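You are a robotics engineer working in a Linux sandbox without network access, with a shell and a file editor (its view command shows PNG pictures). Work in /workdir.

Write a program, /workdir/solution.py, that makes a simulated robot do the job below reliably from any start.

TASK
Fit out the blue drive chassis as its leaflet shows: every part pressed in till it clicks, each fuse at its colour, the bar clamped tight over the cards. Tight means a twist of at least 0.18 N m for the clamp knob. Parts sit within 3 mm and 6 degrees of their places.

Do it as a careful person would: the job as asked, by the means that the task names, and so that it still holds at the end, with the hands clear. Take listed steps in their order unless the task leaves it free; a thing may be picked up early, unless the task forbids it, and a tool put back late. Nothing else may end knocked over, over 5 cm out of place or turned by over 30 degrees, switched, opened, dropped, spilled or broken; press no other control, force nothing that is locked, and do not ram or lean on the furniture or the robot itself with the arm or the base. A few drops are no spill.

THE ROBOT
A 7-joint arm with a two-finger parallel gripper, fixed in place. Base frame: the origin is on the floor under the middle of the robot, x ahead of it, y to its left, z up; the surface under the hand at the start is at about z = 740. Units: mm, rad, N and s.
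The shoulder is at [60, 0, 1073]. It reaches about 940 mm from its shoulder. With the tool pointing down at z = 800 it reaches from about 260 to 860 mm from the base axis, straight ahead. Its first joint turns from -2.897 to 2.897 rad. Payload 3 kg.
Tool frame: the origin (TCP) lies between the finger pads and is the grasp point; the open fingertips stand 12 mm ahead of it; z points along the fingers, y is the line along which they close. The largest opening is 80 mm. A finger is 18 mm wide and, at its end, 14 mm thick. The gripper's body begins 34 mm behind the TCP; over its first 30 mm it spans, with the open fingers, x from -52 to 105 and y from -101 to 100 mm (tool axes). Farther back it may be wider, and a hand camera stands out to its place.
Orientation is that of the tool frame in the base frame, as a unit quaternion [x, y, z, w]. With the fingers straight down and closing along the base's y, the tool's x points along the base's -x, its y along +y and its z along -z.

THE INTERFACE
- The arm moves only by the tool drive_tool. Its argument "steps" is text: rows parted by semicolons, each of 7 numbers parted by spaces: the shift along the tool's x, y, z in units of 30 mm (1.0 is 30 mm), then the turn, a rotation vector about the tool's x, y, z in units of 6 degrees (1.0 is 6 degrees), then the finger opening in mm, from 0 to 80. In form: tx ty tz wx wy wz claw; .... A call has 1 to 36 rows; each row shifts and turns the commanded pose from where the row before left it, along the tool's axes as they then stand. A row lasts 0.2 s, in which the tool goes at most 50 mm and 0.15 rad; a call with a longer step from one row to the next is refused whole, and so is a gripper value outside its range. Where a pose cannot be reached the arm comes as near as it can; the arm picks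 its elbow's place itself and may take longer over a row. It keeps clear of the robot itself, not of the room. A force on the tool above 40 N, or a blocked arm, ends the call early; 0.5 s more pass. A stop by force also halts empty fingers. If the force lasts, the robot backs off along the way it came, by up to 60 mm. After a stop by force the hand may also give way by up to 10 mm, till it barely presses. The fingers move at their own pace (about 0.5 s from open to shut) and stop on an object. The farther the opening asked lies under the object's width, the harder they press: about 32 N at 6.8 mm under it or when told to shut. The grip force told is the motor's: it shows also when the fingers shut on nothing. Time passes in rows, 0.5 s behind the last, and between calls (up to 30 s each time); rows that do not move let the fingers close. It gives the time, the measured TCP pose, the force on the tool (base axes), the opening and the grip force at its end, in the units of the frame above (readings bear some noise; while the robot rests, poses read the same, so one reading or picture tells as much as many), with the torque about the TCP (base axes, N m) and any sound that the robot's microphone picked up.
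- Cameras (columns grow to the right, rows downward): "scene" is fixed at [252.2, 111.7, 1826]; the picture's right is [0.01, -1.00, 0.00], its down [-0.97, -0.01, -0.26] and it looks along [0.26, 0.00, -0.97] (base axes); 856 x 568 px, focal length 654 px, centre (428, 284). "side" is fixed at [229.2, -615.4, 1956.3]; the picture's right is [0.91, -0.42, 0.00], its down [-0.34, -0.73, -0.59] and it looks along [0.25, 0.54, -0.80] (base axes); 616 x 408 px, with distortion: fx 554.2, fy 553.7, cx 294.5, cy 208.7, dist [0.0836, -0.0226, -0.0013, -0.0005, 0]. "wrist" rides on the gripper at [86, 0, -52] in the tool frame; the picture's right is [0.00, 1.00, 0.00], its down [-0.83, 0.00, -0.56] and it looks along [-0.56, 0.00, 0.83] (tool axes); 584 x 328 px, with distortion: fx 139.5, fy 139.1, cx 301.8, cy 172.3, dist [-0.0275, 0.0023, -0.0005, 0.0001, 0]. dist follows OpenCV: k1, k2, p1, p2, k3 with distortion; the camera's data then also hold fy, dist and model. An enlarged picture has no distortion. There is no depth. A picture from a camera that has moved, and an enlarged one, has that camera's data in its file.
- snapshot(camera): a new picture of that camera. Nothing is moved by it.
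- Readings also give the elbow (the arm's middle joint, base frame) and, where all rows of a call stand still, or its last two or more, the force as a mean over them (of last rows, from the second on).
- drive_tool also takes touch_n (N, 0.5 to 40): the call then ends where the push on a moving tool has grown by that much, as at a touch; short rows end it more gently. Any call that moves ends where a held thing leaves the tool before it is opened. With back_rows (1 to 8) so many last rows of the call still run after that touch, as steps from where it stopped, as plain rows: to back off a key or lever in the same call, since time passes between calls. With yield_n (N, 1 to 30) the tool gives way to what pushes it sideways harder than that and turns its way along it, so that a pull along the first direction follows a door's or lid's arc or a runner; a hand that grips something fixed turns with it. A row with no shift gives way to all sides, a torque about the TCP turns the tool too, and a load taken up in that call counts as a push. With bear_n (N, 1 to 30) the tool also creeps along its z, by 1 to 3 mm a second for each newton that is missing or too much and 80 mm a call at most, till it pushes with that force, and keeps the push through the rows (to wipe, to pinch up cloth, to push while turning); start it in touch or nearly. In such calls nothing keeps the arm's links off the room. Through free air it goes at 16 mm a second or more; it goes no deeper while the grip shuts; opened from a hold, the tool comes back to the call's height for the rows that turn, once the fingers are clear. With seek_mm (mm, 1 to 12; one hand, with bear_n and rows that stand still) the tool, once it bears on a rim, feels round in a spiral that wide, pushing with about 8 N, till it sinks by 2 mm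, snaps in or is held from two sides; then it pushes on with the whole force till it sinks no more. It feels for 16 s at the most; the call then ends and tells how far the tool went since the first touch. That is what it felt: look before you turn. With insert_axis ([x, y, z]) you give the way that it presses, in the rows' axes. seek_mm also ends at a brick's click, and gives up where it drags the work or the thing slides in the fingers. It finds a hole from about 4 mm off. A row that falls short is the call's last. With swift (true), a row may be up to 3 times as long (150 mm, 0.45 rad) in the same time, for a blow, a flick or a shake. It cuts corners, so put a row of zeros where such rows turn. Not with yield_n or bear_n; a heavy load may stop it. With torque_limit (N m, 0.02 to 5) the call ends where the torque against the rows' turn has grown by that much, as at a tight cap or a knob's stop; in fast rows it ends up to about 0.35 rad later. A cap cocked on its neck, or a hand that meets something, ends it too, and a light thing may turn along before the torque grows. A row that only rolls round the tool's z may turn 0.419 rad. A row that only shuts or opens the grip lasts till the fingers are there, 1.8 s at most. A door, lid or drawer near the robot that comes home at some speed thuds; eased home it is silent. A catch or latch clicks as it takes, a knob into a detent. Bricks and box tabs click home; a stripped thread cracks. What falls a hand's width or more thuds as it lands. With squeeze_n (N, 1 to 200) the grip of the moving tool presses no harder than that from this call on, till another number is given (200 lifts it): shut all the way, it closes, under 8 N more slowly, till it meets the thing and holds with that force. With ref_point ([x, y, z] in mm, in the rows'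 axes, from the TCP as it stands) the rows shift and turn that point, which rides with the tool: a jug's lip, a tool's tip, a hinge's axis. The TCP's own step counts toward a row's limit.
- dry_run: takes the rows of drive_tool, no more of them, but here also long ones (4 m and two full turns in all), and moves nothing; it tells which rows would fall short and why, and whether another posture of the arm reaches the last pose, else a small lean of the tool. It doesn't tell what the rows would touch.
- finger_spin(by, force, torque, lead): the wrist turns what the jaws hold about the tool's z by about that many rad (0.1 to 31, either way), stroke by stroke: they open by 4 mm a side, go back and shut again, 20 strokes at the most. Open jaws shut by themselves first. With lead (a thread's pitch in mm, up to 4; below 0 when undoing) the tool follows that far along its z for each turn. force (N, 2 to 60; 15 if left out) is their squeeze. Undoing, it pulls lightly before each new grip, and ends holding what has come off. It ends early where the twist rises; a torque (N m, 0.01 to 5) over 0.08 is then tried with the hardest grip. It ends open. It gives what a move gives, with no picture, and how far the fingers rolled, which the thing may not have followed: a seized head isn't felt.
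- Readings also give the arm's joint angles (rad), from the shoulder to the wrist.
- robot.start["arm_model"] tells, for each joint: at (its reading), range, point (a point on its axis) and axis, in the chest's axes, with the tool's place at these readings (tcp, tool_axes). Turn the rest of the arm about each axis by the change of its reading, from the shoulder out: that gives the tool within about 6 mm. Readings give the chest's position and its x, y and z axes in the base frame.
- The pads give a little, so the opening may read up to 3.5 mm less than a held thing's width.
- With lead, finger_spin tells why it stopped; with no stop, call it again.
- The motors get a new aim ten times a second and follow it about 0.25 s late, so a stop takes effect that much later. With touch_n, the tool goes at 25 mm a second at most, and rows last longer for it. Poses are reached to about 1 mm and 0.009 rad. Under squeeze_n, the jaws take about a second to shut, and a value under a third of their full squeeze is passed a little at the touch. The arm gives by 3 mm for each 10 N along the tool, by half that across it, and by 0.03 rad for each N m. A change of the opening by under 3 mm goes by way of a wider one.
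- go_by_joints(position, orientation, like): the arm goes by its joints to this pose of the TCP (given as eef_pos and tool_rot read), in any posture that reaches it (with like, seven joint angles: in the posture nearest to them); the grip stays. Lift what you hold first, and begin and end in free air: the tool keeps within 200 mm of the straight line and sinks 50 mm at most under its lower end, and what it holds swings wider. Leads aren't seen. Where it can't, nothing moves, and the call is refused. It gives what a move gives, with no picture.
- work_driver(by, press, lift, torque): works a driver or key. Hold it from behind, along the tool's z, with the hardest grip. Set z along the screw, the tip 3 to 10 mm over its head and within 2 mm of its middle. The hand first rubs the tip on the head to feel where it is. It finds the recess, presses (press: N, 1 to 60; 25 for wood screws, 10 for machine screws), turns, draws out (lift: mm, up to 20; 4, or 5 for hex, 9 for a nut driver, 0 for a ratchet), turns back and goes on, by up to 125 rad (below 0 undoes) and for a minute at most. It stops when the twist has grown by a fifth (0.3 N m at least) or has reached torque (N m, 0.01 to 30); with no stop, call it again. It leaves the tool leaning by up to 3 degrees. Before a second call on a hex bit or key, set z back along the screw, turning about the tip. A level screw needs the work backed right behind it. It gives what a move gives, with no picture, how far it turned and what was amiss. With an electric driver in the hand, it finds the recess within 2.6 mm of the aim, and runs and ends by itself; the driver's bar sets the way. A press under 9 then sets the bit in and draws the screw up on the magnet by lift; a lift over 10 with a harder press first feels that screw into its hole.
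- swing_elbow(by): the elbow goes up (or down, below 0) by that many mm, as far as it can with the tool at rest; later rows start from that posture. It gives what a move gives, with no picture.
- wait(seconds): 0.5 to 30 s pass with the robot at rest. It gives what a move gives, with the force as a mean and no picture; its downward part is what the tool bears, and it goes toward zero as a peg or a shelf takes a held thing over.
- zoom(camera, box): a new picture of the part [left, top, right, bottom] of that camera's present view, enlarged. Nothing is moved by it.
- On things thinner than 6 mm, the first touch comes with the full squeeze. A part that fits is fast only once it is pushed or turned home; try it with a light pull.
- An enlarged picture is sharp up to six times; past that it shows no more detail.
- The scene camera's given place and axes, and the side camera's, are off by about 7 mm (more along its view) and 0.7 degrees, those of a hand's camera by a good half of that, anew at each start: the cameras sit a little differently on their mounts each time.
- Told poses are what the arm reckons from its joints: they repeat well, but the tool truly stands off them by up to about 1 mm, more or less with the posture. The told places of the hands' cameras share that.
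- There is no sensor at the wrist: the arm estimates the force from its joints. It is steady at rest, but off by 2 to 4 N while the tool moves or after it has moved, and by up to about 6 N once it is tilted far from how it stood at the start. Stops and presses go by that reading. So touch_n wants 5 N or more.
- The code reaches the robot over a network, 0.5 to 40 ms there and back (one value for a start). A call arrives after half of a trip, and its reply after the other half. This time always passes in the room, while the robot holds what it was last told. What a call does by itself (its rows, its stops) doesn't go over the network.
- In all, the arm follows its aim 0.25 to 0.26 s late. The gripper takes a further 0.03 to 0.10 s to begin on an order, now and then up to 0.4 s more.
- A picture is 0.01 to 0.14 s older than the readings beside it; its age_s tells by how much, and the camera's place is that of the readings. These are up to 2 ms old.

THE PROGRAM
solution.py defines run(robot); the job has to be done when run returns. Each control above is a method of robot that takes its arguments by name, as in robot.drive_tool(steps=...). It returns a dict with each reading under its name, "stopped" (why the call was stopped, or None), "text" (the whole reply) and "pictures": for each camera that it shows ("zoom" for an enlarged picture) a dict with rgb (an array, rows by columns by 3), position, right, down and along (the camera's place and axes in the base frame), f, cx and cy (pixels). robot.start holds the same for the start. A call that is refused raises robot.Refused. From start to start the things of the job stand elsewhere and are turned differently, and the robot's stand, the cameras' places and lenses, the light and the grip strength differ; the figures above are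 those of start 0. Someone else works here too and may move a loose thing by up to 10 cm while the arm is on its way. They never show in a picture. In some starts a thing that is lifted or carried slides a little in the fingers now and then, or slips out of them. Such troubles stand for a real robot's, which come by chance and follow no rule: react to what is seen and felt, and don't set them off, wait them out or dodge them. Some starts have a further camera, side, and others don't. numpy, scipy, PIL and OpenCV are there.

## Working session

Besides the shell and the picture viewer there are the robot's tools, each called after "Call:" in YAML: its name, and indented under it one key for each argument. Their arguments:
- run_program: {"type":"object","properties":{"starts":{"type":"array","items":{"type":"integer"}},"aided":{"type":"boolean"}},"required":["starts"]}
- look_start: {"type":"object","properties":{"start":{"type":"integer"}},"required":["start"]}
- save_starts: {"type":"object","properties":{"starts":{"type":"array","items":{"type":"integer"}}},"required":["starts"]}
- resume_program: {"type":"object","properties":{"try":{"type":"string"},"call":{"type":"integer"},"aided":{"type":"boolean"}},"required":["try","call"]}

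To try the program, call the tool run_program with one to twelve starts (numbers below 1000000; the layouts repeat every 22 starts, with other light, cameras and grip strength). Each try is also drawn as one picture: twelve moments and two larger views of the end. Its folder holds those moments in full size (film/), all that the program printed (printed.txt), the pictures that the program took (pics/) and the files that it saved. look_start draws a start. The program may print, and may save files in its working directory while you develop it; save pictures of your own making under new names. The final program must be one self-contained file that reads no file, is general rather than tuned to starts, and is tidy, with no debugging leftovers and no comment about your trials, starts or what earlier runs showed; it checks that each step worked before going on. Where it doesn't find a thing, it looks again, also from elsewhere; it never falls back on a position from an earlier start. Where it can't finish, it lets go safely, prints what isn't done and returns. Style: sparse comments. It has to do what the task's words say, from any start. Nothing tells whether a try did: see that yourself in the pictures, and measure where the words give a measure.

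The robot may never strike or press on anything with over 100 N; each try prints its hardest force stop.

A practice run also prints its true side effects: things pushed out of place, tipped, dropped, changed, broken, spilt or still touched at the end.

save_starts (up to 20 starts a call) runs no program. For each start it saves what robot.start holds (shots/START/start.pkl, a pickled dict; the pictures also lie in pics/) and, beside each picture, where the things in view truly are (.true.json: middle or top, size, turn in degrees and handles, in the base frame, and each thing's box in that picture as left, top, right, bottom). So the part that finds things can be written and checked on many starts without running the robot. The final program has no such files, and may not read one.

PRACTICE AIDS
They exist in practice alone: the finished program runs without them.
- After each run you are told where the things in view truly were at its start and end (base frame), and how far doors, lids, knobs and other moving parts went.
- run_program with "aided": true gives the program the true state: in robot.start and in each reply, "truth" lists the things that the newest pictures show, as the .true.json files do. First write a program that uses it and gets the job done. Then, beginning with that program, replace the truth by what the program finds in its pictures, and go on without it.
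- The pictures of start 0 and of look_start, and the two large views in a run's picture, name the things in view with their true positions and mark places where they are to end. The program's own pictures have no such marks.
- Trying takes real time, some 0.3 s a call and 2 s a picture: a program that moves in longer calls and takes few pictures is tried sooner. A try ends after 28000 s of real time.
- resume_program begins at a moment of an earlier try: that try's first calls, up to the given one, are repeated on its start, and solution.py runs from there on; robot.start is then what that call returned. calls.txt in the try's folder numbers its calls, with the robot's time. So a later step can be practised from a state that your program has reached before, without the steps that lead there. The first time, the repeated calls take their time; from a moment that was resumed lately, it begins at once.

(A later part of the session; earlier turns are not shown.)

```bash
cd /workdir; cat src/70_planner* src/35_parts*
```

```text
# ---------------------------------------------------------------- choosing grasps and places

STEEPEST, DETOUR, KNOB_OPENING = 56, 9., 37
PROUD = {BLOCK: 7.5, KNOB: 5.5}


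@dataclass
class Grasps:
    """Tool poses in a part's frame, the width that each must span, and the risk in each."""
    poses: np.ndarray
    widths: np.ndarray
    risks: np.ndarray

    def __getitem__(self, which):
        return Grasps(self.poses[which], self.widths[which], self.risks[which])

    def thinned(self):
        """The indices of a few of the best grasps from each direction."""
        families = {}
        for i in np.argsort(self.risks):
            families.setdefault(tuple(self.poses[i, :3, :3].round(2).ravel()), []).append(i)
        return np.array([i for members in families.values() for i in members[:7:3]][:600])


@lru_cache(None)
def grasps_of(kind):
    """All the ways to have both pads on the body and nothing else against the hand."""
    pad = grid(-8, 9, -5, 11, 1).reshape(-1, 3)[:, (0, 2, 1)]
    offsets = np.array([shift(x, 0, z) for x in range(-10, 11, 2) for z in range(-22, 3)])
    holds = np.concatenate([turn(Y, angle) @ DOWN @ offsets for angle in range(-180, 180, 5)])
    x, _, z = np.moveaxis(apply(holds, pad).astype(np.float32), -1, 0)
    (length, width, height), overall = kind.size, -kind.shape.corners[:, 2].min()
    sides = [(shift(*kind.middle), 9 if kind.round else length, height, width, 0)]
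    if not kind.round and kind is not BAR:
        sides.append((shift(*kind.middle) @ turn(Z, 90), width, height, length, 2.5))
    if kind in SMALL_PARTS and not kind.round:
        sides.append((shift(z=-overall / 2) @ turn(X, 90), length, width, overall, 5))
    rows = []
    for side, (frame, breadth, depth, span, risk) in enumerate(sides):
        touching = (abs(x) <= breadth / 2) & (abs(z) <= depth / 2)
        area = touching.sum(1) + 1e-3
        risks = risk + 2 * np.maximum(min(200, .9 * area.max()) / area - 1, 0)
        risks += .2 * abs((x * touching).sum(1) / area) + .02 * abs(holds[:, 0, 3])
        firm = (area > 35) & ((side < 2) | (np.hypot(abs(x) - 5, z).min(1) < .8))
        poses, risks = frame @ holds[firm], risks[firm]
        across, along, ahead = np.moveaxis(apply(inv(poses), kind.skin[::2]), -1, 0)
        clear = ~((abs(across) < 10) & (abs(along) > span / 2 + .5) & (ahead < 13) | (abs(across) < 25) & (ahead < -30)).any(1)
        rows += [(turn(Z, yaw) @ poses[clear] @ turn(Z, roll), np.full(clear.sum(), span), risks[clear])
                 for yaw in range(0, 180 if kind.round else 1, 36) for roll in (0, 180)]
    return Grasps(*(np.concatenate(column) for column in zip(*rows)))


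def spans(part, tools):
    """How wide the fingers have to be to pass the body."""
    x, y, z = np.moveaxis(apply(inv(tools) @ part.T, part.kind.shape.solids[0].skin(5)), -1, 0)
    return 2 * (abs(y) * ((abs(x) < 12) & (z < 15))).max(-1)


def steepness(tools):
    return 180 - lean(tools)


def approach(tool):
    """The way up and out of a grasp, between the pads."""
    return unit(Z - tool[2, 1] * tool[:3, 1])


@dataclass
class Plan:
    """Place is the part's pose where it is let go; pick is the tool's pose where it is taken."""
    cost: float
    index: int
    place: np.ndarray
    home: bool
    grasp: np.ndarray = None
    pick: np.ndarray = None
    span: float = 0.
    opening: float = 0.


class Planner:
    """Finds the safest way to a seat: straight there, or by way of a rest for a better grasp."""

    def __init__(self, cell):
        self.cell, self.scene = cell, cell.scene
        self.least = {}

    def hazard(self, ground, tools, openings, care=1.):
        """For each tool pose, the risk of touching something or falling short, and the fingers' spare room."""
        slack = self.cell.arm.linkage.slack(self.cell.arm.frame @ tools)
        room, risk = np.full(len(tools), -1), np.full(len(tools), np.inf)
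        for opening in np.unique(openings.round()):
            same = (openings.round() == opening) & (slack > 3)
            room[same] = ground.finger_room(tools[same], opening)
        palm = ground.palm_room(tools[room >= 0])
        risk[room >= 0] = np.where(palm < 1, np.inf, np.interp(palm, Ground.MARGINS, (0, 12, 6, 3, 1.2, .4, 0)))
        risk += care * np.interp(room, Ground.MARGINS, (7, 4, 2, 1.2, .5, .2, 0)) + np.interp(slack, (3, 10, 30), (4, 1, 0))
        return risk, room

    def free_spots(self, ground, near):
        room = cv2.distanceTransform((ground.height < 1).astype(np.uint8), cv2.DIST_L2, 3)
        points = grid(-330, -140, -300, 300, 10).reshape(-1, 3)
        merit = np.minimum(room.take(ground.cells(points)), 110) - .06 * norm(points - near, axis=1)
        for _ in range(3):
            spot = points[merit.argmax()]
            merit[norm(points - spot, axis=1) < 70] = -np.inf
            yield spot

    def holders(self, part):
        """Empty places that keep a part upright, as poses of its body's bottom."""
        tray, rack = self.scene.place_of("tray"), self.scene.place_of("rack")
        places = []
        if part.kind in FUSES and tray is not None:
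            places = [tray @ shift(x, y, TRAY_TOP) for x, y in TRAY_POCKETS]
        if part.kind in CARDS and rack is not None:
            places = [rack @ shift(0, k * RACK_PITCH, RACK_CARD_TOP - part.kind.size[2]) for k in range(-2, 3)]
        others = [solid for other in self.scene.parts if other is not part for solid in other.solids]
        return [T for T in places if all(solid.outside(T[:3, 3]) > 12 for solid in others)]

    def rests(self, part, ground):
        """Poses in which to set a part down for another grasp, and what each costs."""
        kind, rests = part.kind, []
        for holder, yaw in product(self.holders(part), (0, 180)):
            for angle in (0, 5, -5, 9, -9, 13, -13) if kind in FUSES else (0,):
                T = holder @ turn(Z, yaw) @ shift(z=.08 * abs(angle)) @ turn(X, angle) @ shift(z=kind.size[2])
                rests.append((T, DETOUR + (angle / 8) ** 2))
        ways = [(Z, 1 if kind.steady else 5, kind.steady), (-Z, 6, 0)]
        ways += [(up, 3.5, 12) for up in (Y, -Y)] + [(up, 4, 6) for up in (X, -X)]
        spots = list(self.free_spots(ground, part.middle))
        for up, detours, slack in [] if kind in CARDS and rests else ways:
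            leans = [(X, 0)] + [(axis, share * slack) for axis in (X, Y) for share in (-1, -.5, .5, 1) if slack]
            for axis, angle in leans:
                T = turn(axis, angle) @ upright_on(up) @ shift(*-kind.middle)
                T = shift(z=-apply(T, kind.shape.corners)[:, 2].min()) @ T
                cost = detours * DETOUR + 2.5 * (angle / (slack or 1)) ** 2
                rests += [(shift(*spot) @ turn(Z, yaw) @ T, cost + .3 * rank)
                          for rank, spot in enumerate(spots) for yaw in range(0, 360, 30)]
        return (np.array(column) for column in zip(*rests))

    def can_right(self, kind, T, ground):
        """Whether the hand would have room for the steep grasp that stands the part up from this pose."""
        tool = shift(*apply(T, kind.middle) * (1, 1, 0) + 17 * Z) @ turn(Z, heading(T[:3, 2])) @ turn(Y, 46) @ DOWN
        return abs(T[2, 2]) > .8 or (ground.hand_room(shift(z=6) @ tool[None], 40)[0] >= 3
                                     and self.cell.can_hold(tool, ground) is not None)

    def pair(self, kind, grasps, places, costs, ground, home, usable, bound=99.):
        """The best of the grasps with the best of the places, if they cost less than the bound."""
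        raised = shift(z=PROUD.get(kind, 4.) if home else 0) @ places
        tilts = np.degrees(np.arccos(np.clip(-places[:, 2, :3] @ grasps.poses[:, :3, 2].T, -1, 1)))
        i, j = np.nonzero(tilts < STEEPEST)
        palms = apply(grasps.poses, PALM.corners[:40])
        above = np.einsum("nk,npk->np", raised[i, 2, :3], palms[j]).min(1) + raised[i, 2, 3] > 1
        i, j = i[above], j[above]
        floors = costs[i] + grasps.risks[j] + (tilts[i, j] / (10 if home else 35)) ** 2
        order, best = np.argsort(floors)[:30000], None
        for first in range(0, len(order), 600):
            batch = order[first:first + 600]
            if floors[batch[0]] > bound:
                break
            tools = raised[i[batch]] @ grasps.poses[j[batch]]
            totals = floors[batch] + self.hazard(ground, tools, grasps.widths[j[batch]] + 2.4, .4 if home else 1)[0]
            totals += abs(np.arctan2(tools[:, 1, 0], -tools[:, 0, 0])) / (1 if home else 7)
            for k in np.argsort(totals)[:60]:
                place, index = places[i[batch[k]]], j[batch[k]]
                if totals[k] < bound and usable(index) and self.cell.can_hold(tools[k], ground) is not None:
                    if self.can_right(kind, place, ground):
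                        best, bound = Plan(totals[k], index, place, home, grasps.poses[index]), totals[k]
        return best

    def homeward(self, kind, seat, grasps, ground, usable):
        """The best way into the seat; its cost is counted from that of the ideal grasp."""
        period = 36 if kind.round else 180 if kind.symmetric else 360
        seats = np.array([seat @ turn(Z, yaw) for yaw in range(0, 360, period)])
        key = seat.tobytes()
        if key not in self.least:
            ideal = self.pair(kind, grasps_of(kind), seats[:1], np.zeros(1), ground, True, lambda index: True)
            self.least[key] = ideal.cost if ideal else 0
        return self.pair(kind, grasps, seats, np.full(len(seats), -self.least[key]), ground, True, usable)

    def place(self, part, seat, grasps, usable=lambda index: True):
        """The best of the grasps, and where to let go with it."""
        ground = self.scene.ground(part)
        plan = None if seat is None else self.homeward(part.kind, seat, grasps, ground, usable)
        if plan is None or plan.cost > DETOUR + grasps.risks.min():
            few = grasps.thinned()
            detour = self.pair(part.kind, grasps[few], *self.rests(part, ground), ground, False,
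                               lambda index: usable(few[index]), plan.cost if plan else 99)
            if detour:
                plan, detour.index = detour, few[detour.index]
        return plan

    def stroke(self, knob, seat):
        """The hold on a knob at the start of a stroke, as upright as reach allows, and the stroke's angle."""
        ground, yaws = self.scene.ground(knob), np.arange(150, -151, -6)
        for tilt in (0, 12, 20, 28, 36):
            level = 6 * np.cos(np.radians(tilt)) + 9 * np.sin(np.radians(tilt)) - 13
            holds = np.array([shift(z=level) @ turn(Z, yaw) @ turn(Y, -tilt) @ DOWN @ shift(z=-6) for yaw in yaws])
            risks, _ = self.hazard(ground, seat @ holds, np.full(len(yaws), KNOB_OPENING))
            joints = [self.cell.can_hold(tool, ground) for tool in shift(z=24) @ seat @ holds]
            risks += [np.inf if angles is None or abs(angles[6]) > 2.6 else .3 * abs(angles[6]) for angles in joints]
            for sweep in (156, 120, 96):
                worst = np.lib.stride_tricks.sliding_window_view(risks, sweep // 6 + 1).max(1)
                if worst.min() < 9:
                    note("stroke plan", tilt, sweep, yaws[worst.argmin()], worst.min())  #dbg
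                    return holds[worst.argmin()], sweep
        raise Trouble("a knob was out of reach for turning")

    def plan(self, part, seat, turns=(0,), shunned=()):
        """How to take a part and where to let it go. The closing fingers may level it, or turn it by these angles."""
        ground = self.scene.ground(part)
        up = np.eye(3)[abs(part.T[2, :3]).argmax()]
        levelling = swing(part.T[:3, :3] @ up * np.sign(part.T[2, :3] @ up), Z)
        rows = []
        for nudge in [np.radians(angle) * Z for angle in turns] + [levelling] * int(norm(levelling) > .03):
            nudged, grasps = shift(*part.middle) @ spin(nudge) @ shift(*-part.middle) @ part.T, grasps_of(part.kind)
            grasps = grasps[grasps.poses[:, :3, 2] @ nudged[2, :3] < -np.cos(np.radians(STEEPEST))]
            grasps = grasps[ground.under(apply(nudged @ grasps.poses, 12 * Z)) < apply(nudged @ grasps.poses, 12 * Z)[:, 2]]
            tools = nudged @ grasps.poses
            widths = spans(part, tools) if nudge.any() else grasps.widths
            risks, room = self.hazard(ground, tools, widths + 3)
            risks += grasps.risks + (steepness(tools) / 35) ** 2 + 12 * norm(nudge) + 15 * abs(tools[:, 2, 1])
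            for tool in shunned:
                risks += 4 * (abs(tools - tool)[:, :3, :3].max((1, 2)) < .2) * (norm((tools - tool)[:, :3, 3], axis=1) < 12)
            columns = grasps.poses, grasps.widths, risks, tools, widths + 3 + np.clip(room, 0, 9)
            rows.append([column[np.isfinite(risks)] for column in columns])
        *columns, tools, openings = (np.concatenate(column) for column in zip(*rows))

        @lru_cache(None)
        def usable(i):
            way_in = np.array([shift(*approach(tools[i]) * back) @ tools[i] for back in (6, 15, 30)])
            return ground.finger_room(way_in, openings[i]).min() >= 0 and self.cell.can_hold(tools[i], ground) is not None

        plan = self.place(part, seat, Grasps(*columns), usable) if len(tools) else None
        if plan:
            plan.pick, plan.span, plan.opening = tools[plan.index], columns[1][plan.index], openings[plan.index]
        return plan


# ---------------------------------------------------------------- kinds of parts

def upright_on(up):
    """The rotation that brings a direction of a part to the top."""
    up = unit(np.array(up, float))
    return spin(swing(up, Z)) if up[2] > -.999 else turn(X, 180)


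@dataclass(eq=False)
class Kind:
    """Size is that of the body, which the fingers may hold; sink is how deep it enters a holder.

    Set down upright on the level, it rights itself from a lean of up to steady degrees.
    """
    name: str
    shape: Shape
    colours: tuple
    size: tuple
    sink: float = 0.
    marks: tuple = ()
    steady: float = 0.
    blades: bool = False
    round: bool = False
    symmetric: bool = True

    @cached_property
    def middle(self):
        return np.array([0, 0, -self.size[2] / 2])

    @cached_property
    def skin(self):
        return np.concatenate([solid.skin(5) for solid in self.shape.solids])

    @cached_property
    def outline(self):
        """A few samples of the coloured edges, for the coarse search."""
        points, along, first, second, _ = self.shape.samples
        bare = (points[:, 2] < -self.size[2] - .1) & self.blades
        keep = np.flatnonzero((first != second).any(1) & ~bare)
        keep = keep[np.linspace(0, len(keep) - 1, 72).astype(int)]
        return points[keep] - self.middle, along[keep], first[keep], second[keep]

    @cached_property
    def attitudes(self):
        """Ways to stand, lie or lean on the level, with the body's middle over the origin."""
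        angles = np.radians(np.arange(0, 181, 15))
        ups = [(np.sin(a), 0, np.cos(a)) for a in angles]
        if not self.round:
            ups += [(0, np.sin(a), np.cos(a)) for a in angles[1:-1]] + list(product((1,), (-1, 1), (-1, 1)))
            ups += [(np.cos(a), np.sin(a), 0) for a in angles[1:-1] if abs(np.cos(a)) > .1]
        if not self.symmetric:
            ups += [(-x, -y, z) for x, y, z in ups if np.hypot(x, y) > .1]
        poses = []
        for up in ups:
            T = upright_on(up) @ shift(*-self.middle)
            T = shift(z=-apply(T, self.shape.corners)[:, 2].min()) @ T
            period = 360 if abs(up[2]) < .999 or not self.symmetric else 36 if self.round else 180
            poses += [turn(Z, yaw) @ T for yaw in range(0, period, 10)]
        return np.array(poses)

    @cached_property
    def lookalikes(self):
        """The turns about the body's middle that leave its outline much the same."""
        turns = [np.eye(4), turn(X, 180)] + ([] if self.symmetric else [turn(Z, 180), turn(Y, 180)])
        if np.ptp(self.size) < 3:
            turns = [a @ b for a in turns + [turn(axis, way) for axis in (X, Y) for way in (90, -90)]
                     for b in (np.eye(4), turn(Z, 90))]
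        return [shift(*self.middle) @ T @ shift(*-self.middle) for T in turns]

    @cached_property
    def faces(self):
        """Points on the body's faces, their normals, and whether they lie on print or holes."""
        half, points, normals = np.array(self.size) / 2, [], []
        for axis, side in product(range(3), (-1, 1)):
            spans = [[side * h] if i == axis else np.linspace(2 - h, h - 2, int(h * 1.3)) for i, h in enumerate(half)]
            face = np.array(list(product(*spans))) + self.middle
            points.append(face)
            normals.append(np.tile(side * np.eye(3)[axis], (len(face), 1)))
        points, normals = np.concatenate(points), np.concatenate(normals)
        flush = abs(self.shape.solids[0].outside(points - 1.5 * normals) + 1.5) < .6
        points, normals = points[flush], normals[flush]
        marked = np.zeros(len(points), bool)
        for centre, size in self.marks:
            marked |= (abs(points - centre) <= np.array(size) / 2).all(1)
        return points, normals, marked


FUSES = [Kind(f"{colour} fuse", fuse_shape(), (colour,), (28.8, 8.9, 21.5), 10, [((0, 0, 0), (9, 5, 1))], blades=True)
         for colour in ("yellow", "green", "orange")]
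RELAY = Kind("relay", relay_shape(), ("dark",), (27.8, 27.8, 26), 9.5,
             [((x, 0, 0), (4.6, 18, 1)) for x in (-3.7, 3.7)], steady=12, blades=True)
BLOCK = Kind("terminal block", block_shape(), ("green",), (30.9, 13, 18.8), 9.2,
             [((x, 0, z), size) for x in (-11.4, -3.8, 3.8, 11.4) for z, size in ((0, (5, 5, 1)), (-8.9, (4.5, 14, 6.2)))],
             steady=5)
KNOB = Kind("knob", knob_shape(), ("dark",), (27.6, 27.6, 12), 13, [((0, 0, 0), (5.5, 5.5, 1))], steady=15, round=True)
BAR = Kind("bar", bar_shape(), (), (248, 20, 8), 24, steady=10)
MAIN_CARD = Kind("main card", card_shape(False), ("red", "green"), (40, 11.8, 18.3), 42, symmetric=False)
AXIS_CARD = Kind("axis card", card_shape(True), ("blue", "green"), (40, 11.8, 18.3), 42, symmetric=False)
CARDS, SMALL_PARTS = [MAIN_CARD, AXIS_CARD], [*FUSES, RELAY, BLOCK, KNOB]

SEATS = [(kind, shift(CAGE_X, y, 99)) for kind, y in zip([MAIN_CARD] + 4 * [AXIS_CARD], CARD_YS)]
SEATS += [(kind, shift(ROW_X, y, 45.4)) for kind, y in zip(FUSES, FUSE_YS)]
SEATS += [(RELAY, shift(ROW_X, y, 49)) for y in RELAY_YS] + [(BLOCK, shift(ROW_X, y, 42)) for y in BLOCK_YS]
SEATS += [(BAR, shift(CAGE_X, 0, 108.4) @ turn(Z, 90))] + [(KNOB, shift(CAGE_X, y, 125.3)) for y in POST_YS]


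@dataclass(eq=False)
class Part:
    """A part at pose T; while it is held, grasp is the tool's pose in its frame."""
    kind: Kind
    T: np.ndarray
    merit: float = 0.
    fitted: bool = False
    doubted: bool = False
    grasp: np.ndarray = None

    @property
    def middle(self):
        return apply(self.T, self.kind.middle)

    @property
    def levels(self):
        return apply(self.T, self.kind.shape.corners)[:, 2]

    @property
    def solids(self):
        return self.kind.shape.placed(self.T)


def sits_in(kind, T, seat, proud=10.):
    """Whether a part at this pose is in the seat, standing no prouder than that."""
    x, y, z = (T - seat)[:3, 3]
    along = T[:3, 0] @ seat[:3, 0]
    aligned = kind.round or (abs(along) if kind.symmetric else along) > .99
    return aligned and np.hypot(x, y) < 2.5 and -2.5 < z < proud and lean(T) < (1 if kind is BAR else 6)
```

```bash
cd /workdir; cat src/10_geometry* src/20_models*
```

```text
"""Fits out the drive chassis: cards, fuses, relays, terminal blocks, bar and knobs.

Lengths are in mm. Poses are 4x4 matrices in the chassis frame (origin on the table under
its middle, x to its back, y to its left). A part's origin is the middle of its top face.
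"""
from contextlib import suppress
from dataclasses import dataclass
from functools import cached_property, lru_cache
from itertools import islice, product

import cv2
import numpy as np
from scipy import ndimage
from scipy.spatial.transform import Rotation
import pickle, time, traceback, resource  #dbg

X, Y, Z = np.eye(3)
inv = np.linalg.inv
norm = np.linalg.norm
np.set_printoptions(precision=2, suppress=True, linewidth=170)  #dbg
LOG, SHOTS, INHAND = [], [], []  #dbg
def note(*a): LOG.append('# ' + ' '.join(str(round(x, 2) if isinstance(x, (float, np.floating)) else x) for x in a))  #dbg


class Trouble(Exception):
    """A step did not work out."""


# ---------------------------------------------------------------- geometry

def pose(R, p):
    R = np.asarray(R, float)
    T = np.zeros(R.shape[:-2] + (4, 4))
    T[..., :3, :3], T[..., :3, 3], T[..., 3, 3] = R, p, 1
    return T


def shift(x=0., y=0., z=0.):
    return pose(np.eye(3), (x, y, z))


def twist(v):
    v = np.asarray(v, float)
    return pose(Rotation.from_rotvec(v[..., 3:]).as_matrix(), v[..., :3])


def untwist(T):
    return np.r_[T[:3, 3], Rotation.from_matrix(T[:3, :3]).as_rotvec()]


def turn(axis, degrees):
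    return twist(np.r_[0, 0, 0, axis * np.radians(degrees)])


def apply(T, points):
    points = np.asarray(points, float)
    moved = points @ np.swapaxes(T[..., :3, :3], -1, -2)
    return moved + (T[..., :3, 3] if points.ndim == 1 else T[..., None, :3, 3])


def unit(v):
    return v / (norm(v, axis=-1, keepdims=True) + 1e-12)


def swing(a, b):
    """The shortest rotation vector from direction a to direction b."""
    axis = np.cross(a, b)
    return unit(axis) * np.arctan2(norm(axis), a @ b)


def spin(rotvec):
    return twist(np.r_[0, 0, 0, rotvec])


def wrap(angle):
    return (angle + np.pi) % (2 * np.pi) - np.pi


def heading(v):
    return np.degrees(np.arctan2(v[1], v[0]))


def lean(T):
    return np.degrees(np.arccos(np.clip(T[..., 2, 2], -1, 1)))


def ring(x, y, radius, count, phase=0.):
    angles = phase + np.arange(count) * 2 * np.pi / count
    return np.column_stack([x + radius * np.cos(angles), y + radius * np.sin(angles)])


def oblong(x, y, dx, dy):
    return np.array([(-1, -1), (1, -1), (1, 1), (-1, 1)]) * (dx / 2, dy / 2) + (x, y)


DOWN = turn(Y, 180)


@dataclass
class Solid:
    """A convex prism: normals @ p <= offsets. The corners are two rings, low then high."""
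    normals: np.ndarray
    offsets: np.ndarray
    corners: np.ndarray

    def placed(self, T):
        normals = self.normals @ T[:3, :3].T
        return Solid(normals, self.offsets + normals @ T[:3, 3], apply(T, self.corners))

    def outside(self, points):
        return (points @ self.normals.T - self.offsets).max(-1)

    def skin(self, step):
        """Points all over the surface, edges included."""
        low, high = np.split(self.corners, 2)
        n = len(low)
        quads = [(low[i], low[i - 1], high[i], high[i - 1]) for i in range(n)]
        quads += [(r[i], r[i + 1], r[-i - 1], r[-i - 2]) for r in (low, high) for i in range((n - 1) // 2)]
        points = []
        for a, b, c, d in quads:
            s = np.linspace(0, 1, int(max(norm(b - a), norm(d - c)) / step) + 2)[:, None, None]
            t = np.linspace(0, 1, int(max(norm(c - a), norm(d - b)) / step) + 2)[None, :, None]
            points.append(((a + s * (b - a)) * (1 - t) + (c + s * (d - c)) * t).reshape(-1, 3))
        return np.unique(np.concatenate(points).round(1), axis=0)


def first_hit(solids, eye, rays, shrink=0.):
    """For each ray, the multiple of its length at which it first enters a solid."""
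    reach = np.full(len(rays), np.inf)
    directions = unit(rays)
    for solid in solids:
        middle = solid.corners.mean(0)
        radius, distance = norm(solid.corners - middle, axis=1).max(), norm(middle - eye)
        bound = np.sqrt(distance ** 2 - radius ** 2) if distance > radius else -np.inf
        near = np.flatnonzero(directions @ (middle - eye) >= bound)
        if len(near):
            rate = solid.normals @ rays[near].T + 1e-12
            t = (solid.offsets - shrink - solid.normals @ eye)[:, None] / rate
            enter, leave = np.where(rate < 0, t, 0).max(0), np.where(rate > 0, t, np.inf).min(0)
            reach[near] = np.minimum(reach[near], np.where(enter < leave, enter, np.inf))
    return reach


class Shape:
    """Convex solids together with the edges and marks that a camera sees of them."""

    def __init__(self, step=1.5):
        self.solids, self.lines, self.step = [], [], step

    def prism(self, outline, low, high, axis=2, edges="top side bottom", bevel=0., solid=True):
        outline = np.array(outline, float)
        order = np.argsort([(axis + 1) % 3, (axis + 2) % 3, axis])

        def lift(flat, level):
            return np.column_stack([flat, np.full(len(flat), level)])[:, order]

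        out = unit((np.roll(outline, -1, 0) - outline)[:, ::-1] * (1, -1))
        out *= np.sign(((outline - outline.mean(0)) * out).sum(1))[:, None]
        sides, up = lift(out, 0), np.eye(3)[axis]
        lower, upper = lift(outline, low), lift(outline, high)
        if solid:
            offsets = np.r_[(sides * lower).sum(1), high, -low]
            self.solids.append(Solid(np.vstack([sides, up, -up]), offsets, np.vstack([lower, upper])))
        for i, side in enumerate(sides):
            j = (i + 1) % len(sides)
            choice = {"top": (upper[i], upper[j], side, up, bevel),
                      "bottom": (lower[i], lower[j], side, -up, bevel),
                      "side": (lower[i], upper[i], sides[i - 1], side, bevel),
                      "foot": (lower[i], lower[j], side, side, 0)}
            self.lines += [choice[name] for name in edges.split()]

    def box(self, x, y, dx, dy, low, high, **options):
        self.prism(oblong(x, y, dx, dy), low, high, **options)

    def mark(self, points, normal, closed=True):
        points = np.array(points, float)
        for i in range(0 if closed else 1, len(points)):
            self.lines.append((points[i - 1], points[i], normal, normal, 0))

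    def print_on_top(self, outline, level):
        self.mark([(x, y, level) for x, y in outline], Z)

    def placed(self, T):
        return [solid.placed(T) for solid in self.solids]

    @cached_property
    def corners(self):
        return np.concatenate([solid.corners for solid in self.solids])

    @cached_property
    def samples(self):
        rows = []
        for a, b, first, second, bevel in self.lines:
            length = norm(b - a)
            count, spare = max(1, round((length - 1.5) / self.step)), min(.75 / length, .3)
            for t in spare + (1 - 2 * spare) * (np.arange(count) + .5) / count:
                rows.append((a + t * (b - a), (b - a) / length, first, second, [bevel]))
        return [np.array(column, float) for column in zip(*rows)]

    def edges_from(self, eye):
        """Points on the edges that face the eye, and their directions."""
        points, along, first, second, bevel = self.samples
        sight = unit(eye - points)
        a, b = (first * sight).sum(1), (second * sight).sum(1)
        ridge = first + second
        rim = unit(np.cross(along, sight))
        rim *= np.sign((rim * ridge).sum(1))[:, None]
        bulge = np.where((a * b < 0)[:, None], rim, unit(ridge))
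        points = points + bevel * (bulge - 2 * ridge / (ridge ** 2).sum(1)[:, None])
        facing = np.maximum(a, b) > .08
        return points[facing], along[facing]


# ---------------------------------------------------------------- the kit and the hand

ROW_X, CAGE_X, SOCKET_TOP, BOARD_TOP, GUIDE_TOP = -56.5, 41.5, 23., 12.4, 57.3
CARD_YS, FUSE_YS, RELAY_YS = (64, 32, 0, -32, -64), (125, 98, 71), (33, -12)
BLOCK_YS, POST_YS, POST_TOP, STUD_TOP = (-48, -102, -75, -129), (112.2, -112.2), 100.5, 121.4
TRAY_TOP, RACK_TOP, RACK_PITCH, RACK_CARD_TOP = 17.5, 26., 30., 90.
TRAY_POCKETS = [(3, y) for y in (-57, -19, 19, 57)]


def chassis_shape():
    s = Shape(3.)
    s.box(-96.9, 0, 2.75, 299.1, 0, 22, edges="top side")
    s.box(96.9, 0, 2.75, 299.1, 0, 50, edges="top side")
    s.box(0, 0, 196.6, 299.1, 0, BOARD_TOP, edges="")
    s.print_on_top(oblong(0, 0, 191.1, 293.6), BOARD_TOP)
    for side in (-1, 1):
        low, high = sorted((side * 149.55, side * 146.8))
        s.prism([(0, -98.3), (0, 98.3), (50, 98.3), (22, -98.3)], low, high, axis=1, edges="")
        for y in (low, high):
            s.mark([(-98.3, y, 22), (98.3, y, 50)], Z, False)
        s.box(71.3, side * 157.8, 30, 16.4, 0, 3, edges="")
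        s.prism(ring(71.3, side * 158.5, 6, 8), 3, 9, edges="")
        s.box(CAGE_X + side * 42.2, 0, 2.8, 149.2, BOARD_TOP, GUIDE_TOP, edges="top side foot")
        s.box(CAGE_X + side * 37, 0, 7.4, 149.2, BOARD_TOP, GUIDE_TOP - .5, edges="")
        for y in (-48, -16, 16, 48):
            s.print_on_top(oblong(CAGE_X + side * 35.9, y, 5.4, 23.1), GUIDE_TOP)
    for y in POST_YS:
        s.prism(ring(CAGE_X, y, 6.3, 6), BOARD_TOP, POST_TOP, edges="top")
        s.prism(ring(CAGE_X, y, 3, 8), POST_TOP, STUD_TOP, edges="")
    for y in CARD_YS:
        s.box(CAGE_X, y, 66, 9.9, BOARD_TOP, SOCKET_TOP, edges="top")
        s.mark([(-2.1, y + dy, z) for dy, z in oblong(0, 44.5, 19.8, 8.4)], -X)
    for y in FUSE_YS:
        s.box(ROW_X, y, 34.8, 15, BOARD_TOP, SOCKET_TOP, edges="top side foot", bevel=.5)
        s.mark([(x, y + dy, BOARD_TOP) for x, dy in oblong(-17.3, 0, 10, 24.3)], Z, False)
        for dx in (-8, 8):
            s.print_on_top(oblong(ROW_X + dx, y, 10.2, 3.8), SOCKET_TOP - .3)
    for y in RELAY_YS:
        s.box(ROW_X, y, 31.8, 31.8, BOARD_TOP, SOCKET_TOP, edges="top foot", bevel=.5)
        for dy in (-8, 8):
            s.print_on_top(oblong(ROW_X, y + dy, 26.1, 3.8), SOCKET_TOP - .3)
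    for y in BLOCK_YS:
        s.box(ROW_X, y, 35.1, 15.1, BOARD_TOP, SOCKET_TOP + .2, edges="top", bevel=.3)
        s.print_on_top(oblong(ROW_X, y, 29.4, 9.5), SOCKET_TOP)
    return s


def tray_shape():
    s = Shape(3.)
    s.box(0, 0, 198, 150, 0, TRAY_TOP, edges="top", bevel=.5)
    holes = [oblong(-71.3, y, 26.4, 3.15) for y in (-46, 0, 46)]
    holes += [oblong(x, y, 28.4, 8.25) for x, y in TRAY_POCKETS]
    holes += [oblong(78, y, 22.3, 19) for y in (-35, 35)]
    for hole in holes:
        s.print_on_top(hole, TRAY_TOP)
    return s


def rack_shape():
    s = Shape(3.)
    s.box(0, 0, 92, 156, 0, RACK_TOP, edges="top", bevel=.5)
    for k in range(-2, 3):
        s.print_on_top(oblong(0, k * RACK_PITCH, 78, 3), RACK_TOP)
    return s


def leaflet_shape():
    s = Shape(3.)
    s.prism([(0, 0), (0, 250), (420, 250), (420, 242)], -210.5, 210.5, axis=1, edges="")
    s.mark([(115, -210.5, 200), (0, -210.5, 0), (0, 210.5, 0), (115, 210.5, 200)], unit(np.array([-1, 0, .58])), False)
    return s


def rests_shape():
    s = Shape()
    for x in (-80, 80):
        s.box(x, 0, 11, 37, -20, -8)
    return s


def wall_shape():
    s = Shape()
    s.box(400, 0, 180, 1500, 0, 900)
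    return s


def add_blade(shape, x, y, width, top, tip):
    a, b = x - width / 2, x + width / 2
    outline = [(top, a), (top, b), (tip + 2.2, b), (tip, b - 1.5), (tip, a + 1.5), (tip + 2.2, a)]
    shape.prism(outline, y - .75, y + .75, axis=1, edges="top bottom")


def fuse_shape():
    s = Shape()
    s.box(0, 0, 28.8, 8.9, -21.5, 0, bevel=.7)
    for x in (-8, 8):
        add_blade(s, x, 0, 8.3, -21.5, -31.5)
    return s


def relay_shape():
    s = Shape()
    s.box(0, 0, 27.8, 27.8, -26, 0, bevel=1.2)
    for x, y in product((-7.2, 7.2), (-8, 8)):
        add_blade(s, x, y, 6.7, -26, -35.5)
    return s


def block_shape():
    s = Shape()
    s.box(0, 0, 30.9, 13, -18.8, 0, bevel=.8)
    s.box(0, 0, 27, 7.1, -28, -18.8, edges="side bottom")
    for x in (-11.4, -3.8, 3.8, 11.4):
        s.print_on_top(ring(x, 0, 2.7, 8), .2)
        for side in (-1, 1):
            s.mark([(u, side * 6.5, z) for u, z in oblong(x, -8.9, 4.5, 6.2)], side * Y)
    return s


def knob_shape():
    s = Shape()
    s.prism(ring(0, 0, 14.5, 10), -12, 0, edges="top bottom")
    s.prism(ring(0, 0, 8, 10), -17, -12, edges="bottom")
    s.print_on_top(ring(0, 0, 3, 12), 0)
    s.mark([(x, y, -17) for x, y in ring(0, 0, 3, 12)], -Z)
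    return s


def bar_shape():
    s = Shape(3.)
    s.box(0, 0, 248, 20, -8, 0, edges="top bottom")
    for x in POST_YS:
        s.print_on_top(ring(x, 0, 3.8, 16), 0)
    return s


def card_shape(heat_sink):
    s = Shape()
    s.box(0, 0, 40, 11.8, -18.3, 0, bevel=1.2)
    s.box(0, 0, 76, 2.1, -76, -16)
    s.box(-11.3, 0, 36.5, 2.1, -84, -76, edges="bottom")
    if heat_sink:
        s.box(0, -6, 28, 10, -50, -24, edges="top")
    return s


@lru_cache(None)
def finger_shape(opening):
    s = Shape()
    for side in (-1, 1):
        profile = [(0, 12), (14, 12), (14, -4), (26, -24), (26, -34), (0, -34)]
        for part in (profile[:3] + [(0, -4)], [(0, -4)] + profile[2:]):
            s.prism([(side * (opening / 2 + y), z) for y, z in part], -9, 9, axis=0, edges="")
    return s


def palm_shape():
    s = Shape()
    s.prism([(-34, -20), (-34, 20), (-60, 30), (-100, 30), (-100, -30), (-60, -30)], -101, 101, axis=1)
    s.box(-42, 0, 24, 60, -100, -45)
    s.prism([(-45, 97), (-66, 111), (-82, 90), (-60, 74)], -24, 24, axis=1)
    s.box(58, 0, 60, 48, -90, -64)
    s.prism(ring(0, 0, 48, 12), -290, -100)
    return s


CHASSIS, TRAY, RACK = chassis_shape(), tray_shape(), rack_shape()
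LEAFLET, RESTS, WALL, PALM = leaflet_shape(), rests_shape(), wall_shape(), palm_shape()
```

```bash
cd /workdir; cat src/55_scene* src/65_finder*; cat dev/lg.py; ls runs | tail -20
```

```text
# ---------------------------------------------------------------- what is known of the table

def over_chassis(point):
    return CHASSIS.solids[2].outside(point * (1, 1, 0) + 6 * Z) < -2


class Scene:
    """Fixtures, parts and clutter. Until they have been seen, generous bounds stand for them."""

    def __init__(self):
        self.fixtures = {"chassis": (CHASSIS, np.eye(4)), "wall": (WALL, np.eye(4)),
                         "leaflet": (LEAFLET, shift(100)), "other leaflet": (LEAFLET, shift(100, -690))}
        self.parts, self.pictures, self.blanks = [], [], []
        self.clutter = np.full(Ground.SIZE, 95, np.float32)
        self.grounds = {}

    def place_of(self, name):
        return self.fixtures[name][1] if name in self.fixtures else None

    def loose(self, kind=None):
        return [part for part in self.parts if not part.fitted and kind in (None, part.kind)]

    def doubt(self, part):
        """Notes that a part may have moved, which puts the pictures out of date."""
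        part.doubted, self.pictures = True, []

    def solids(self, *without):
        things = [*self.fixtures.values(), *((p.kind.shape, p.T) for p in self.parts if p not in without and p.grasp is None)]
        return [solid for shape, T in things for solid in shape.placed(T)]

    def around(self, point, *without, radius=170):
        """The solids that may hide something at the point."""
        return [solid for solid in self.solids(*without) if solid.outside(point) < radius]

    def ground(self, *without):
        solids = self.solids(*without)
        key = (sum(solid.corners.sum() for solid in solids), len(solids), self.clutter.sum())
        if key not in self.grounds:
            self.grounds = dict([*self.grounds.items()][-2:] + [(key, Ground(solids, self.clutter))])
        return self.grounds[key]

    def floors(self, kind, point):
        """The levels at which a part near the point may rest."""
        if over_chassis(point):
            highest = self.ground().under(point + grid(-12, 13, -12, 13, 6)).max()
            return list(np.arange(BOARD_TOP, max(highest, SOCKET_TOP) + 1, 5.3))
        floors = [0]
        for name, level in (("tray", TRAY_TOP), ("rack", RACK_TOP)):
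            if name in self.fixtures:
                shape, T = self.fixtures[name]
                if shape.placed(T)[0].outside(point * (1, 1, 0) + 3 * Z) < 8:
                    floors += [level, max(level - (4 if kind is KNOB else kind.sink), 0)]
        return floors

    def overlap(self, part):
        """How deep a part's body would reach into something else."""
        points = apply(part.T, part.kind.shape.solids[0].skin(5))
        return -min([points[:, 2].min()] + [solid.outside(points).min() for solid in self.around(part.middle, part, radius=40)])

    def in_sight(self, eyes, point):
        """For each eye, the share of a small disc round the point that it sees."""
        solids = self.around(point, *(part for part in self.parts if norm(part.middle - point) < 15))
        spots = point + np.column_stack([ring(0, 0, 8, 6), np.full(6, 3)])
        return np.mean([first_hit(solids, spot, np.reshape(eyes, (-1, 3)) - spot) > 1 for spot in spots], 0)

    def views(self, point, most, least_scale=0.):
        """The closest pictures that show a point from different sides."""
        pictures = [p for p in self.pictures if p.scale(point) >= least_scale and p.shows(point, 20)]
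        pictures.sort(key=lambda p: -p.scale(point))
        chosen = []
        for picture, share in zip(pictures, self.in_sight([p.eye for p in pictures], point)):
            apart = all(norm(swing(unit(picture.eye - point), unit(other.eye - point))) > .22 for other in chosen)
            if apart and share > .3 and first_hit(picture.hand, picture.eye, (point - picture.eye)[None])[0] > 1:
                chosen.append(picture)
        return chosen[:most]

    def find_fixtures(self):
        pictures, walls = self.pictures, CHASSIS.solids

        def settle_on(name, shape, guesses, least):
            T = max(guesses, key=lambda T: agreement(shape, [T] * len(pictures), pictures, walls))
            T, poses = fit(shape, T, pictures, (4, 4, .5, .003, .003, .03), (4, 3, 2, 1.5, 1), walls)
            note(name, untwist(T) * (1, 1, 1, 57, 57, 57), agreement(shape, poses, pictures, walls))  #dbg
            if agreement(shape, poses, pictures, walls) > least:
                self.fixtures[name] = (shape, T)

        for name, ys in (("leaflet", (-30, 30)), ("other leaflet", (-750, -690))):
            seeing = [p for p in pictures if len(visible_edges(LEAFLET, shift(125, ys[1]), p, walls)[0]) > 60]
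            guesses = [slide_onto(LEAFLET, shift(125, y), p, 35, walls) for p in seeing for y in ys]
            settle_on(name, LEAFLET, guesses + [shift(125, ys[1])], .45)
        tray = spot_flat(TRAY, TRAY_TOP, pictures, grid(-260, 240, -520, 420, 2), range(0, 360, 3))
        settle_on("tray", TRAY, [tray], .4)

    def spot_rack(self):
        """The rack's rough place, by its row of card handles."""
        pictures, area = self.pictures, grid(-400, 290, -520, 440, 2)
        depths = [depth_image(picture, self.solids()) for picture in pictures]
        handles = hull(pictures, [p.mask("red", "blue") for p in pictures], depths, area + 82 * Z)[0] ** 3

        def template(yaw, step):
            x, y, _ = np.moveaxis(grid(-90, 91, -90, 91, step) @ turn(Z, yaw)[:3, :3], -1, 0)
            return (abs(x) < 20) * (abs(y) < 70) * (abs((y + 15) % RACK_PITCH - 15) < 6) - .3 * (abs(x) < 32) * (abs(y) < 80)

        return best_match(handles.astype(np.float32), template, area, range(-90, 90, 2))[1]

    def candidates(self, colour, near=None, radius=150):
        """Points at which a part of this colour may lie, the likeliest first."""
        area = grid(-420, 280, -520, 440, 3) if near is None else grid(-radius, radius, -radius, radius, 3) + near * (1, 1, 0)
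        solids = self.solids()
        depths = [depth_image(picture, solids) for picture in self.pictures]
        found = blobs(colour, self.pictures, depths, area.astype(np.float32), range(4, 40 if near is None else 61, 7))
        leaflet = LEAFLET.placed(self.place_of("leaflet"))[0]

        def unlikely(point):
            return leaflet.outside(point) < 7 or any(norm(point - blank) < 15 for blank in self.blanks)

        found.sort(key=lambda blob: -blob[0] * (.3 if unlikely(blob[1]) else 1))
        return [point for _, point in found if min(solid.outside(point) for solid in solids) > -1]


# ---------------------------------------------------------------- keeping track of the parts

class Finder:
    """Keeps the scene's list of parts true."""
    SURVEY = ((-240, 310), (-240, 90), (-240, -130), (-240, -350), (-60, -390), (110, -360),
              (80, -170), (-60, -170), (-60, 180), (-50, 360), (90, 250))
    SURE, LIKELY, OWN_SIDE = .62, .4, -410

    def __init__(self, cell):
        self.cell, self.scene = cell, cell.scene

    def survey(self):
        for x, y in self.SURVEY:
            self.cell.look(np.array([x, y, 0.]), 390, 2.4, yaws=[0])
        return list(self.scene.pictures)

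    def take_stock(self):
        scene = self.scene
        overview = self.survey()
        scene.find_fixtures()
        self.find_cards()
        scene.clutter = clutter_map(overview, scene.solids(), scene.clutter)
        if self.find_bar():
            scene.fixtures["rests"] = (RESTS, scene.parts[-1].T)
        self.search(SMALL_PARTS)
        scene.clutter = clutter_map(overview, scene.solids(), scene.clutter)

    def missing(self, kind):
        return sum(wanted is kind for wanted, _ in SEATS) - sum(part.kind is kind for part in self.scene.parts)

    def add(self, part):
        note("found", part.kind.name, part.middle, "up", part.T[2, :3], "yaw", heading(part.T[:3, 0]), "merit", part.merit)  #dbg
        self.scene.parts.append(part)
        return part

    def find_cards(self):
        """Finds the cards, which lean a little in their slots, and the rack by them."""
        rack, foot = self.scene.spot_rack(), shift(z=-76)
        slots = [shift(0, k * RACK_PITCH, RACK_CARD_TOP) for k in range(-2, 3)]
        views = self.cell.views(apply(rack, 60 * Z), 3, 280, 3)
        cards = [Part(AXIS_CARD, rack @ slot) for slot in slots]
        for reach in (7, 2):
            for i, slot in enumerate(slots):
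                others = RACK.placed(rack) + [solid for card in cards if card is not cards[i] for solid in card.solids]
                top = apply(rack @ slot, -5 * Z)[None]
                kind = max(CARDS, key=lambda kind: sum(p.read(p.mask(kind.colours[0]), top)[0] for p in views))
                guesses = [slide_onto(kind.shape, rack @ slot @ foot @ turn(X, angle) @ inv(foot), picture, reach, others)
                           for angle in (-2.2, 2.2) for picture in views]
                tries = [refine(kind, T, views, others, (1.5, 1.5, .7, .02, .01, .03), (2, 1.2, .8)) for T in guesses]
                cards[i] = max(tries + [cards[i]], key=lambda card: card.merit)
            off = np.median([untwist(inv(rack @ slot @ foot) @ card.T @ foot) for card, slot in zip(cards, slots)], 0)
            rack = rack @ twist(off * (1, 1, 0, 0, 0, 1))
        self.scene.fixtures["rack"] = (RACK, rack)
        self.accept(card for card in cards if card.merit > .2)

    def find_bar(self):
        scene, area = self.scene, grid(-420, 280, -520, 440, 2)
        for level in (20, 8):
            T = spot_flat(BAR.shape, level, scene.pictures, area, range(0, 180, 2))
            T, _ = fit(BAR.shape, T, scene.pictures, (5, 5, 6, .03, .04, .03), (4, 3, 2, 1.5), scene.solids())
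            if self.confirm(Part(BAR, T)):
                return True
        return False

    def confirm(self, guess):
        """Adds a part that stands about where it was thought to."""
        views = self.cell.views(guess.middle, 3, *((270, 2.6) if guess.kind is BAR else ()))
        part = views and refine(guess.kind, guess.T, views, self.scene.around(guess.middle))
        note("confirm", guess.kind.name, guess.middle, part and part.merit)  #dbg
        return part and part.merit > (self.SURE if part.kind in SMALL_PARTS else self.LIKELY) and self.add(part)

    def examine(self, point, kinds):
        """The part that best explains close pictures of a point."""
        scene, best = self.scene, None
        for count in (3, 5):
            views = self.cell.views(point, count)
            if not views:
                break
            tries = [locate(kind, point, views, scene.around(point), scene.floors(kind, point)) for kind in kinds]
            for part, _ in tries:
                part.merit -= .08 * np.clip(scene.overlap(part) - 2, 0, 6)
            best, lead = max(tries, key=lambda found: found[0].merit)
            note("examine", point, [(p.kind.name, round(p.merit, 2), round(l, 2)) for p, l in tries], [v.number for v in views])  #dbg
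            if best.merit < .2 or best.merit > self.SURE and lead > .03:
                break
            point = best.middle
        return best

    def search(self, kinds, near=None):
        """Examines the spots of the right colours until no part of these kinds is missing."""
        for colour in dict.fromkeys(kind.colours[0] for kind in kinds):
            rivals = [kind for kind in SMALL_PARTS + CARDS if kind.colours[0] == colour]
            wanted, reserve = [kind for kind in kinds if kind in rivals], []
            spots = self.scene.candidates(colour, near)[:sum(map(self.missing, rivals)) + 5]
            note("spots", colour, [p.round().astype(int).tolist() for p in spots])  #dbg
            for point in spots:
                if any(map(self.missing, wanted)) and self.is_new(point):
                    part = self.examine(point, rivals)
                    if part and part.merit > self.SURE:
                        self.accept([part])
                    elif part and part.merit > self.LIKELY and part.middle[1] > self.OWN_SIDE:
                        reserve.append(part)
                    else:
                        self.scene.blanks.append(point)
            self.accept(sorted(reserve, key=lambda part: -part.merit))

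    def is_new(self, point):
        return all(part.solids[0].outside(point) > 2 for part in self.scene.parts)

    def accept(self, parts):
        for part in parts:
            if self.missing(part.kind) and self.is_new(part.middle):
                self.add(part)

    def refresh(self, kind):
        """Looks again at the parts in doubt, and all over the table if none of this kind is at hand."""
        scene = self.scene
        for part in scene.loose():
            if part.doubted:
                self.find_again(part)
        if not scene.loose(kind):
            scene.pictures = []
            overview = self.survey()
            self.find(kind)
            scene.clutter = clutter_map(overview, scene.solids(), scene.clutter)

    def find_again(self, part):
        """Looks for a part where it was last known, then round about."""
        kind, point = part.kind, part.middle
        self.scene.parts.remove(part)
        missing = self.missing(kind)
        if (part.merit or kind is BAR) and self.confirm(part):
            return
        if kind is not BAR:
            found = self.examine(point, [kind])
            self.accept([found] if found and found.merit > self.SURE else [])
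        if self.missing(kind) == missing:
            eyes = []
            for _ in range(4):
                picture = self.cell.look(point * (1, 1, 0), 340, 1.9, eyes)
                eyes += [picture.eye] if picture else []
            self.find(kind, point)

    def find(self, kind, near=None):
        if kind is BAR:
            self.find_bar()
        else:
            self.search([kind], near)


import sys,re,glob
run=sys.argv[1]; a=float(sys.argv[2]) if len(sys.argv)>2 else 0; b=float(sys.argv[3]) if len(sys.argv)>3 else 1e9; mode=sys.argv[4] if len(sys.argv)>4 else 'a'
t=0
for l in open(f'/workdir/runs/{run}/log.txt'):
    l=l.rstrip()
    if not l.startswith('#'):
        t=float(l.split()[0])
    if a<=t<=b and (mode!='n' or l.startswith('#')):
        if mode!='q': l=re.sub(r' q \[[^]]*\]','',l)
        l=re.sub(r'np.float64\(([^)]*)\)',r'\1',l); l=re.sub(r' +',' ',l).replace('[ ','[').replace(' ]',']')
        l=l.replace('; the commanded pose is now the measured one','').replace('terminal block','TB')
        if not l.startswith('#'): l=re.sub(r'(-?\d+\.\d)\d+',r'\1',l) if mode!='q' else l
        print((f'{t:.0f} ' if mode=='n' else '')+l[:230])
013_start13
013_start14
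013_start15
013_start16
013_start17
013_start18
013_start19
013_start21
014_start0
015_start10
015_start2
015_start6
015_start8
016_start9
017_start9
018_start1
018_start9
019_start27
019_start34
019_start42
```

```bash
cd /workdir; python3 dev/lg.py 019_start27 815 850 a | cut -c1-330
```

```text
816.2 [-285.1 -241.0 49.0] tilt [0.0 -0.8] yaw -111.7 err [-0.1 -0.1 -0.5] F [0.8, 0.6, -0.2] Tz 0.0 w 12.2 37.4
# in hand 142 TB [-0.04 -0.02 -0.1 -0.18 -1.11 0.02] merit 0.85 moved 0.7
# deliver 0.08 True [-56.5 -48. 42.] 0.0 1.2
821.2 [-56.0 -47.9 63.6] tilt [0.0 1.2] yaw -0.3 err [0.2 0.0 0.2] F [-0.1, 1.5, -0.9] Tz 0.1 w 12.2 37.4
# in hand 143 TB [0.03 0.04 -0.05 -0.09 -1.01 0.01] merit 0.89 moved 0.56
# chassis [-0.33 -0.89 0.19 0.07 -0.09 -0.05] 0.78
822.1 [-55.8 -47.9 58.5] tilt [0.3 1.6] yaw 0.2 err [0.8 0.9 5.2] F [0.5, 0.8, 11.4] Tz 0.1 w 12.2 37.1
822.8 [-55.8 -47.9 58.5] tilt [0.4 1.9] yaw -0.1 err [1.3 1.5 8.0] F [-1.9, 1.2, 16.8] Tz 0.2 w 12.2 37.5
823.5 [-55.8 -47.9 58.5] tilt [-0.0 1.6] yaw 0.0 err [1.7 2.0 10.9] F [-2.7, 1.4, 22.7] Tz 0.1 w 12.2 37.0
824.2 [-55.6 -48.0 58.4] tilt [0.1 1.9] yaw 0.1 err [2.4 2.5 13.7] F [-4.1, -0.4, 28.5] Tz 0.1 w 12.2 37.4
824.9 [-55.7 -48.1 58.2] tilt [0.4 1.6] yaw 0.2 err [2.9 3.0 16.3] F [-4.8, -0.8, 33.2] Tz 0.1 w 12.2 37.0
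825.6 [-55.7 -48.2 58.1] tilt [0.4 1.7] yaw 0.1 err [3.5 3.3 19.1] F [-5.5, 0.0, 36.5] Tz 0.3 w 12.2 37.3
826.5 [-53.9 -47.7 58.7] tilt [0.5 1.7] yaw 0.0 err [5.9 4.2 22.6] F [-1.3, 0.8, 6.7] Tz 0.0 w 12.2 37.0 stops so far: 1, the hardest at 44 N stopped in row 1: the force on the tool passed its limit at 44 N (the readings are from 
827.2 [-53.9 -47.8 58.5] tilt [0.7 1.5] yaw 0.0 err [-0. -0.1 4.] F [-0.7, 0.1, 12.4] Tz 0.1 w 12.2 37.0 stops so far: 1, the hardest at 44 N
# pushed to 11.0 False
833.5 [-55.8 -51.9 51.1] tilt [-1.6 1.3] yaw -0.6 err [-1.9 -4.2 -3.4] F [0.2, 1.2, 2.0] Tz 0.1 w 12.2 36.5 the tool went since the first touch: [-2.0, -4.2, -7.2] stops so far: 1, the hardest at 44 N stopped in row 2: it sank and
# sought to 8.99 False
834.4 [-56.1 -52.0 64.8] tilt [-1.6 1.4] yaw -0.5 err [-0.3 -0.0 -0.5] F [0.4, 1.5, 0.5] Tz 0.0 w 12.2 37.0 stops so far: 1, the hardest at 44 N
# deliver -1.09 True [-56.5 -48. 42.] 0.0 2.22
836.3 [-56.7 -48.0 62.9] tilt [-0.5 2.4] yaw 0.1 err [-0.4 0.0 -0.3] F [0.2, 1.9, 0.1] Tz -0.0 w 12.2 36.6 stops so far: 1, the hardest at 44 N
# in hand 144 TB [0.03 -0.03 0.02 -0.03 0.04 -0.01] merit 0.88 moved 0.06
# chassis [-0.46 -1.2 0.65 0.06 -0.08 -0.05] 0.79
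837.1 [-56.4 -48.5 58.5] tilt [-0.0 2.2] yaw 0.1 err [0.3 0.6 4.7] F [-3.6, 1.5, 11.5] Tz 0.1 w 12.2 37.0 stops so far: 1, the hardest at 44 N
837.8 [-56.1 -48.4 58.4] tilt [0.1 1.9] yaw 0.1 err [0.8 1.2 7.4] F [-5.4, 1.0, 15.8] Tz 0.1 w 12.2 37.3 stops so far: 1, the hardest at 44 N
838.5 [-56.0 -48.3 58.3] tilt [0.4 1.9] yaw 0.2 err [1.3 1.9 10.1] F [-6.5, 1.1, 20.0] Tz 0.1 w 12.2 37.4 stops so far: 1, the hardest at 44 N
839.2 [-55.9 -48.4 58.2] tilt [0.4 1.8] yaw 0.2 err [1.8 2.3 12.7] F [-8.6, 0.3, 26.1] Tz 0.2 w 12.2 36.0 stops so far: 1, the hardest at 44 N
840.0 [-56.0 -48.4 58.2] tilt [0.4 1.8] yaw 0.2 err [2.2 2.8 15.3] F [-8.6, 1.1, 28.9] Tz 0.3 w 12.2 36.9 stops so far: 1, the hardest at 44 N
840.7 [-56.0 -48.5 58.2] tilt [0.1 1.7] yaw 0.2 err [2.7 3.1 18.] F [-8.2, -0.1, 34.7] Tz 0.3 w 12.2 37.4 stops so far: 1, the hardest at 44 N
841.6 [-54.6 -47.5 58.4] tilt [0.1 1.5] yaw 0.1 err [4.5 4.5 20.8] F [-0.9, 0.1, 6.6] Tz 0.1 w 12.2 37.5 stops so far: 2, the hardest at 44 N stopped in row 1: the force on the tool passed its limit at 42 N (the readings are from 
842.3 [-54.5 -47.5 58.3] tilt [0.4 1.2] yaw 0.1 err [0.1 -0. 4.1] F [-0.7, -0.1, 11.7] Tz 0.1 w 12.2 36.7 stops so far: 2, the hardest at 44 N
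# pushed to 11.1 False
849.1 [-56.1 -49.0 42.2] tilt [-1.5 0.9] yaw 0.1 err [-1.4 -1.5 -12.] F [0.5, 1.7, 0.8] Tz 0.1 w 12.2 36.9 the tool went since the first touch: [-1.4, -1.3, -16.2] heard: snap stops so far: 2, the hardest at 44 N stopped in row 2:
# sought to -0.4 True
850.0 [-56.1 -49.1 42.2] tilt [-1.9 1.1] yaw 0.1 err [-0. -0.1 0.] F [-0.5, -0.3, 1.1] Tz 0.0 w 15.1 0.0 stops so far: 2, the hardest at 44 N
```

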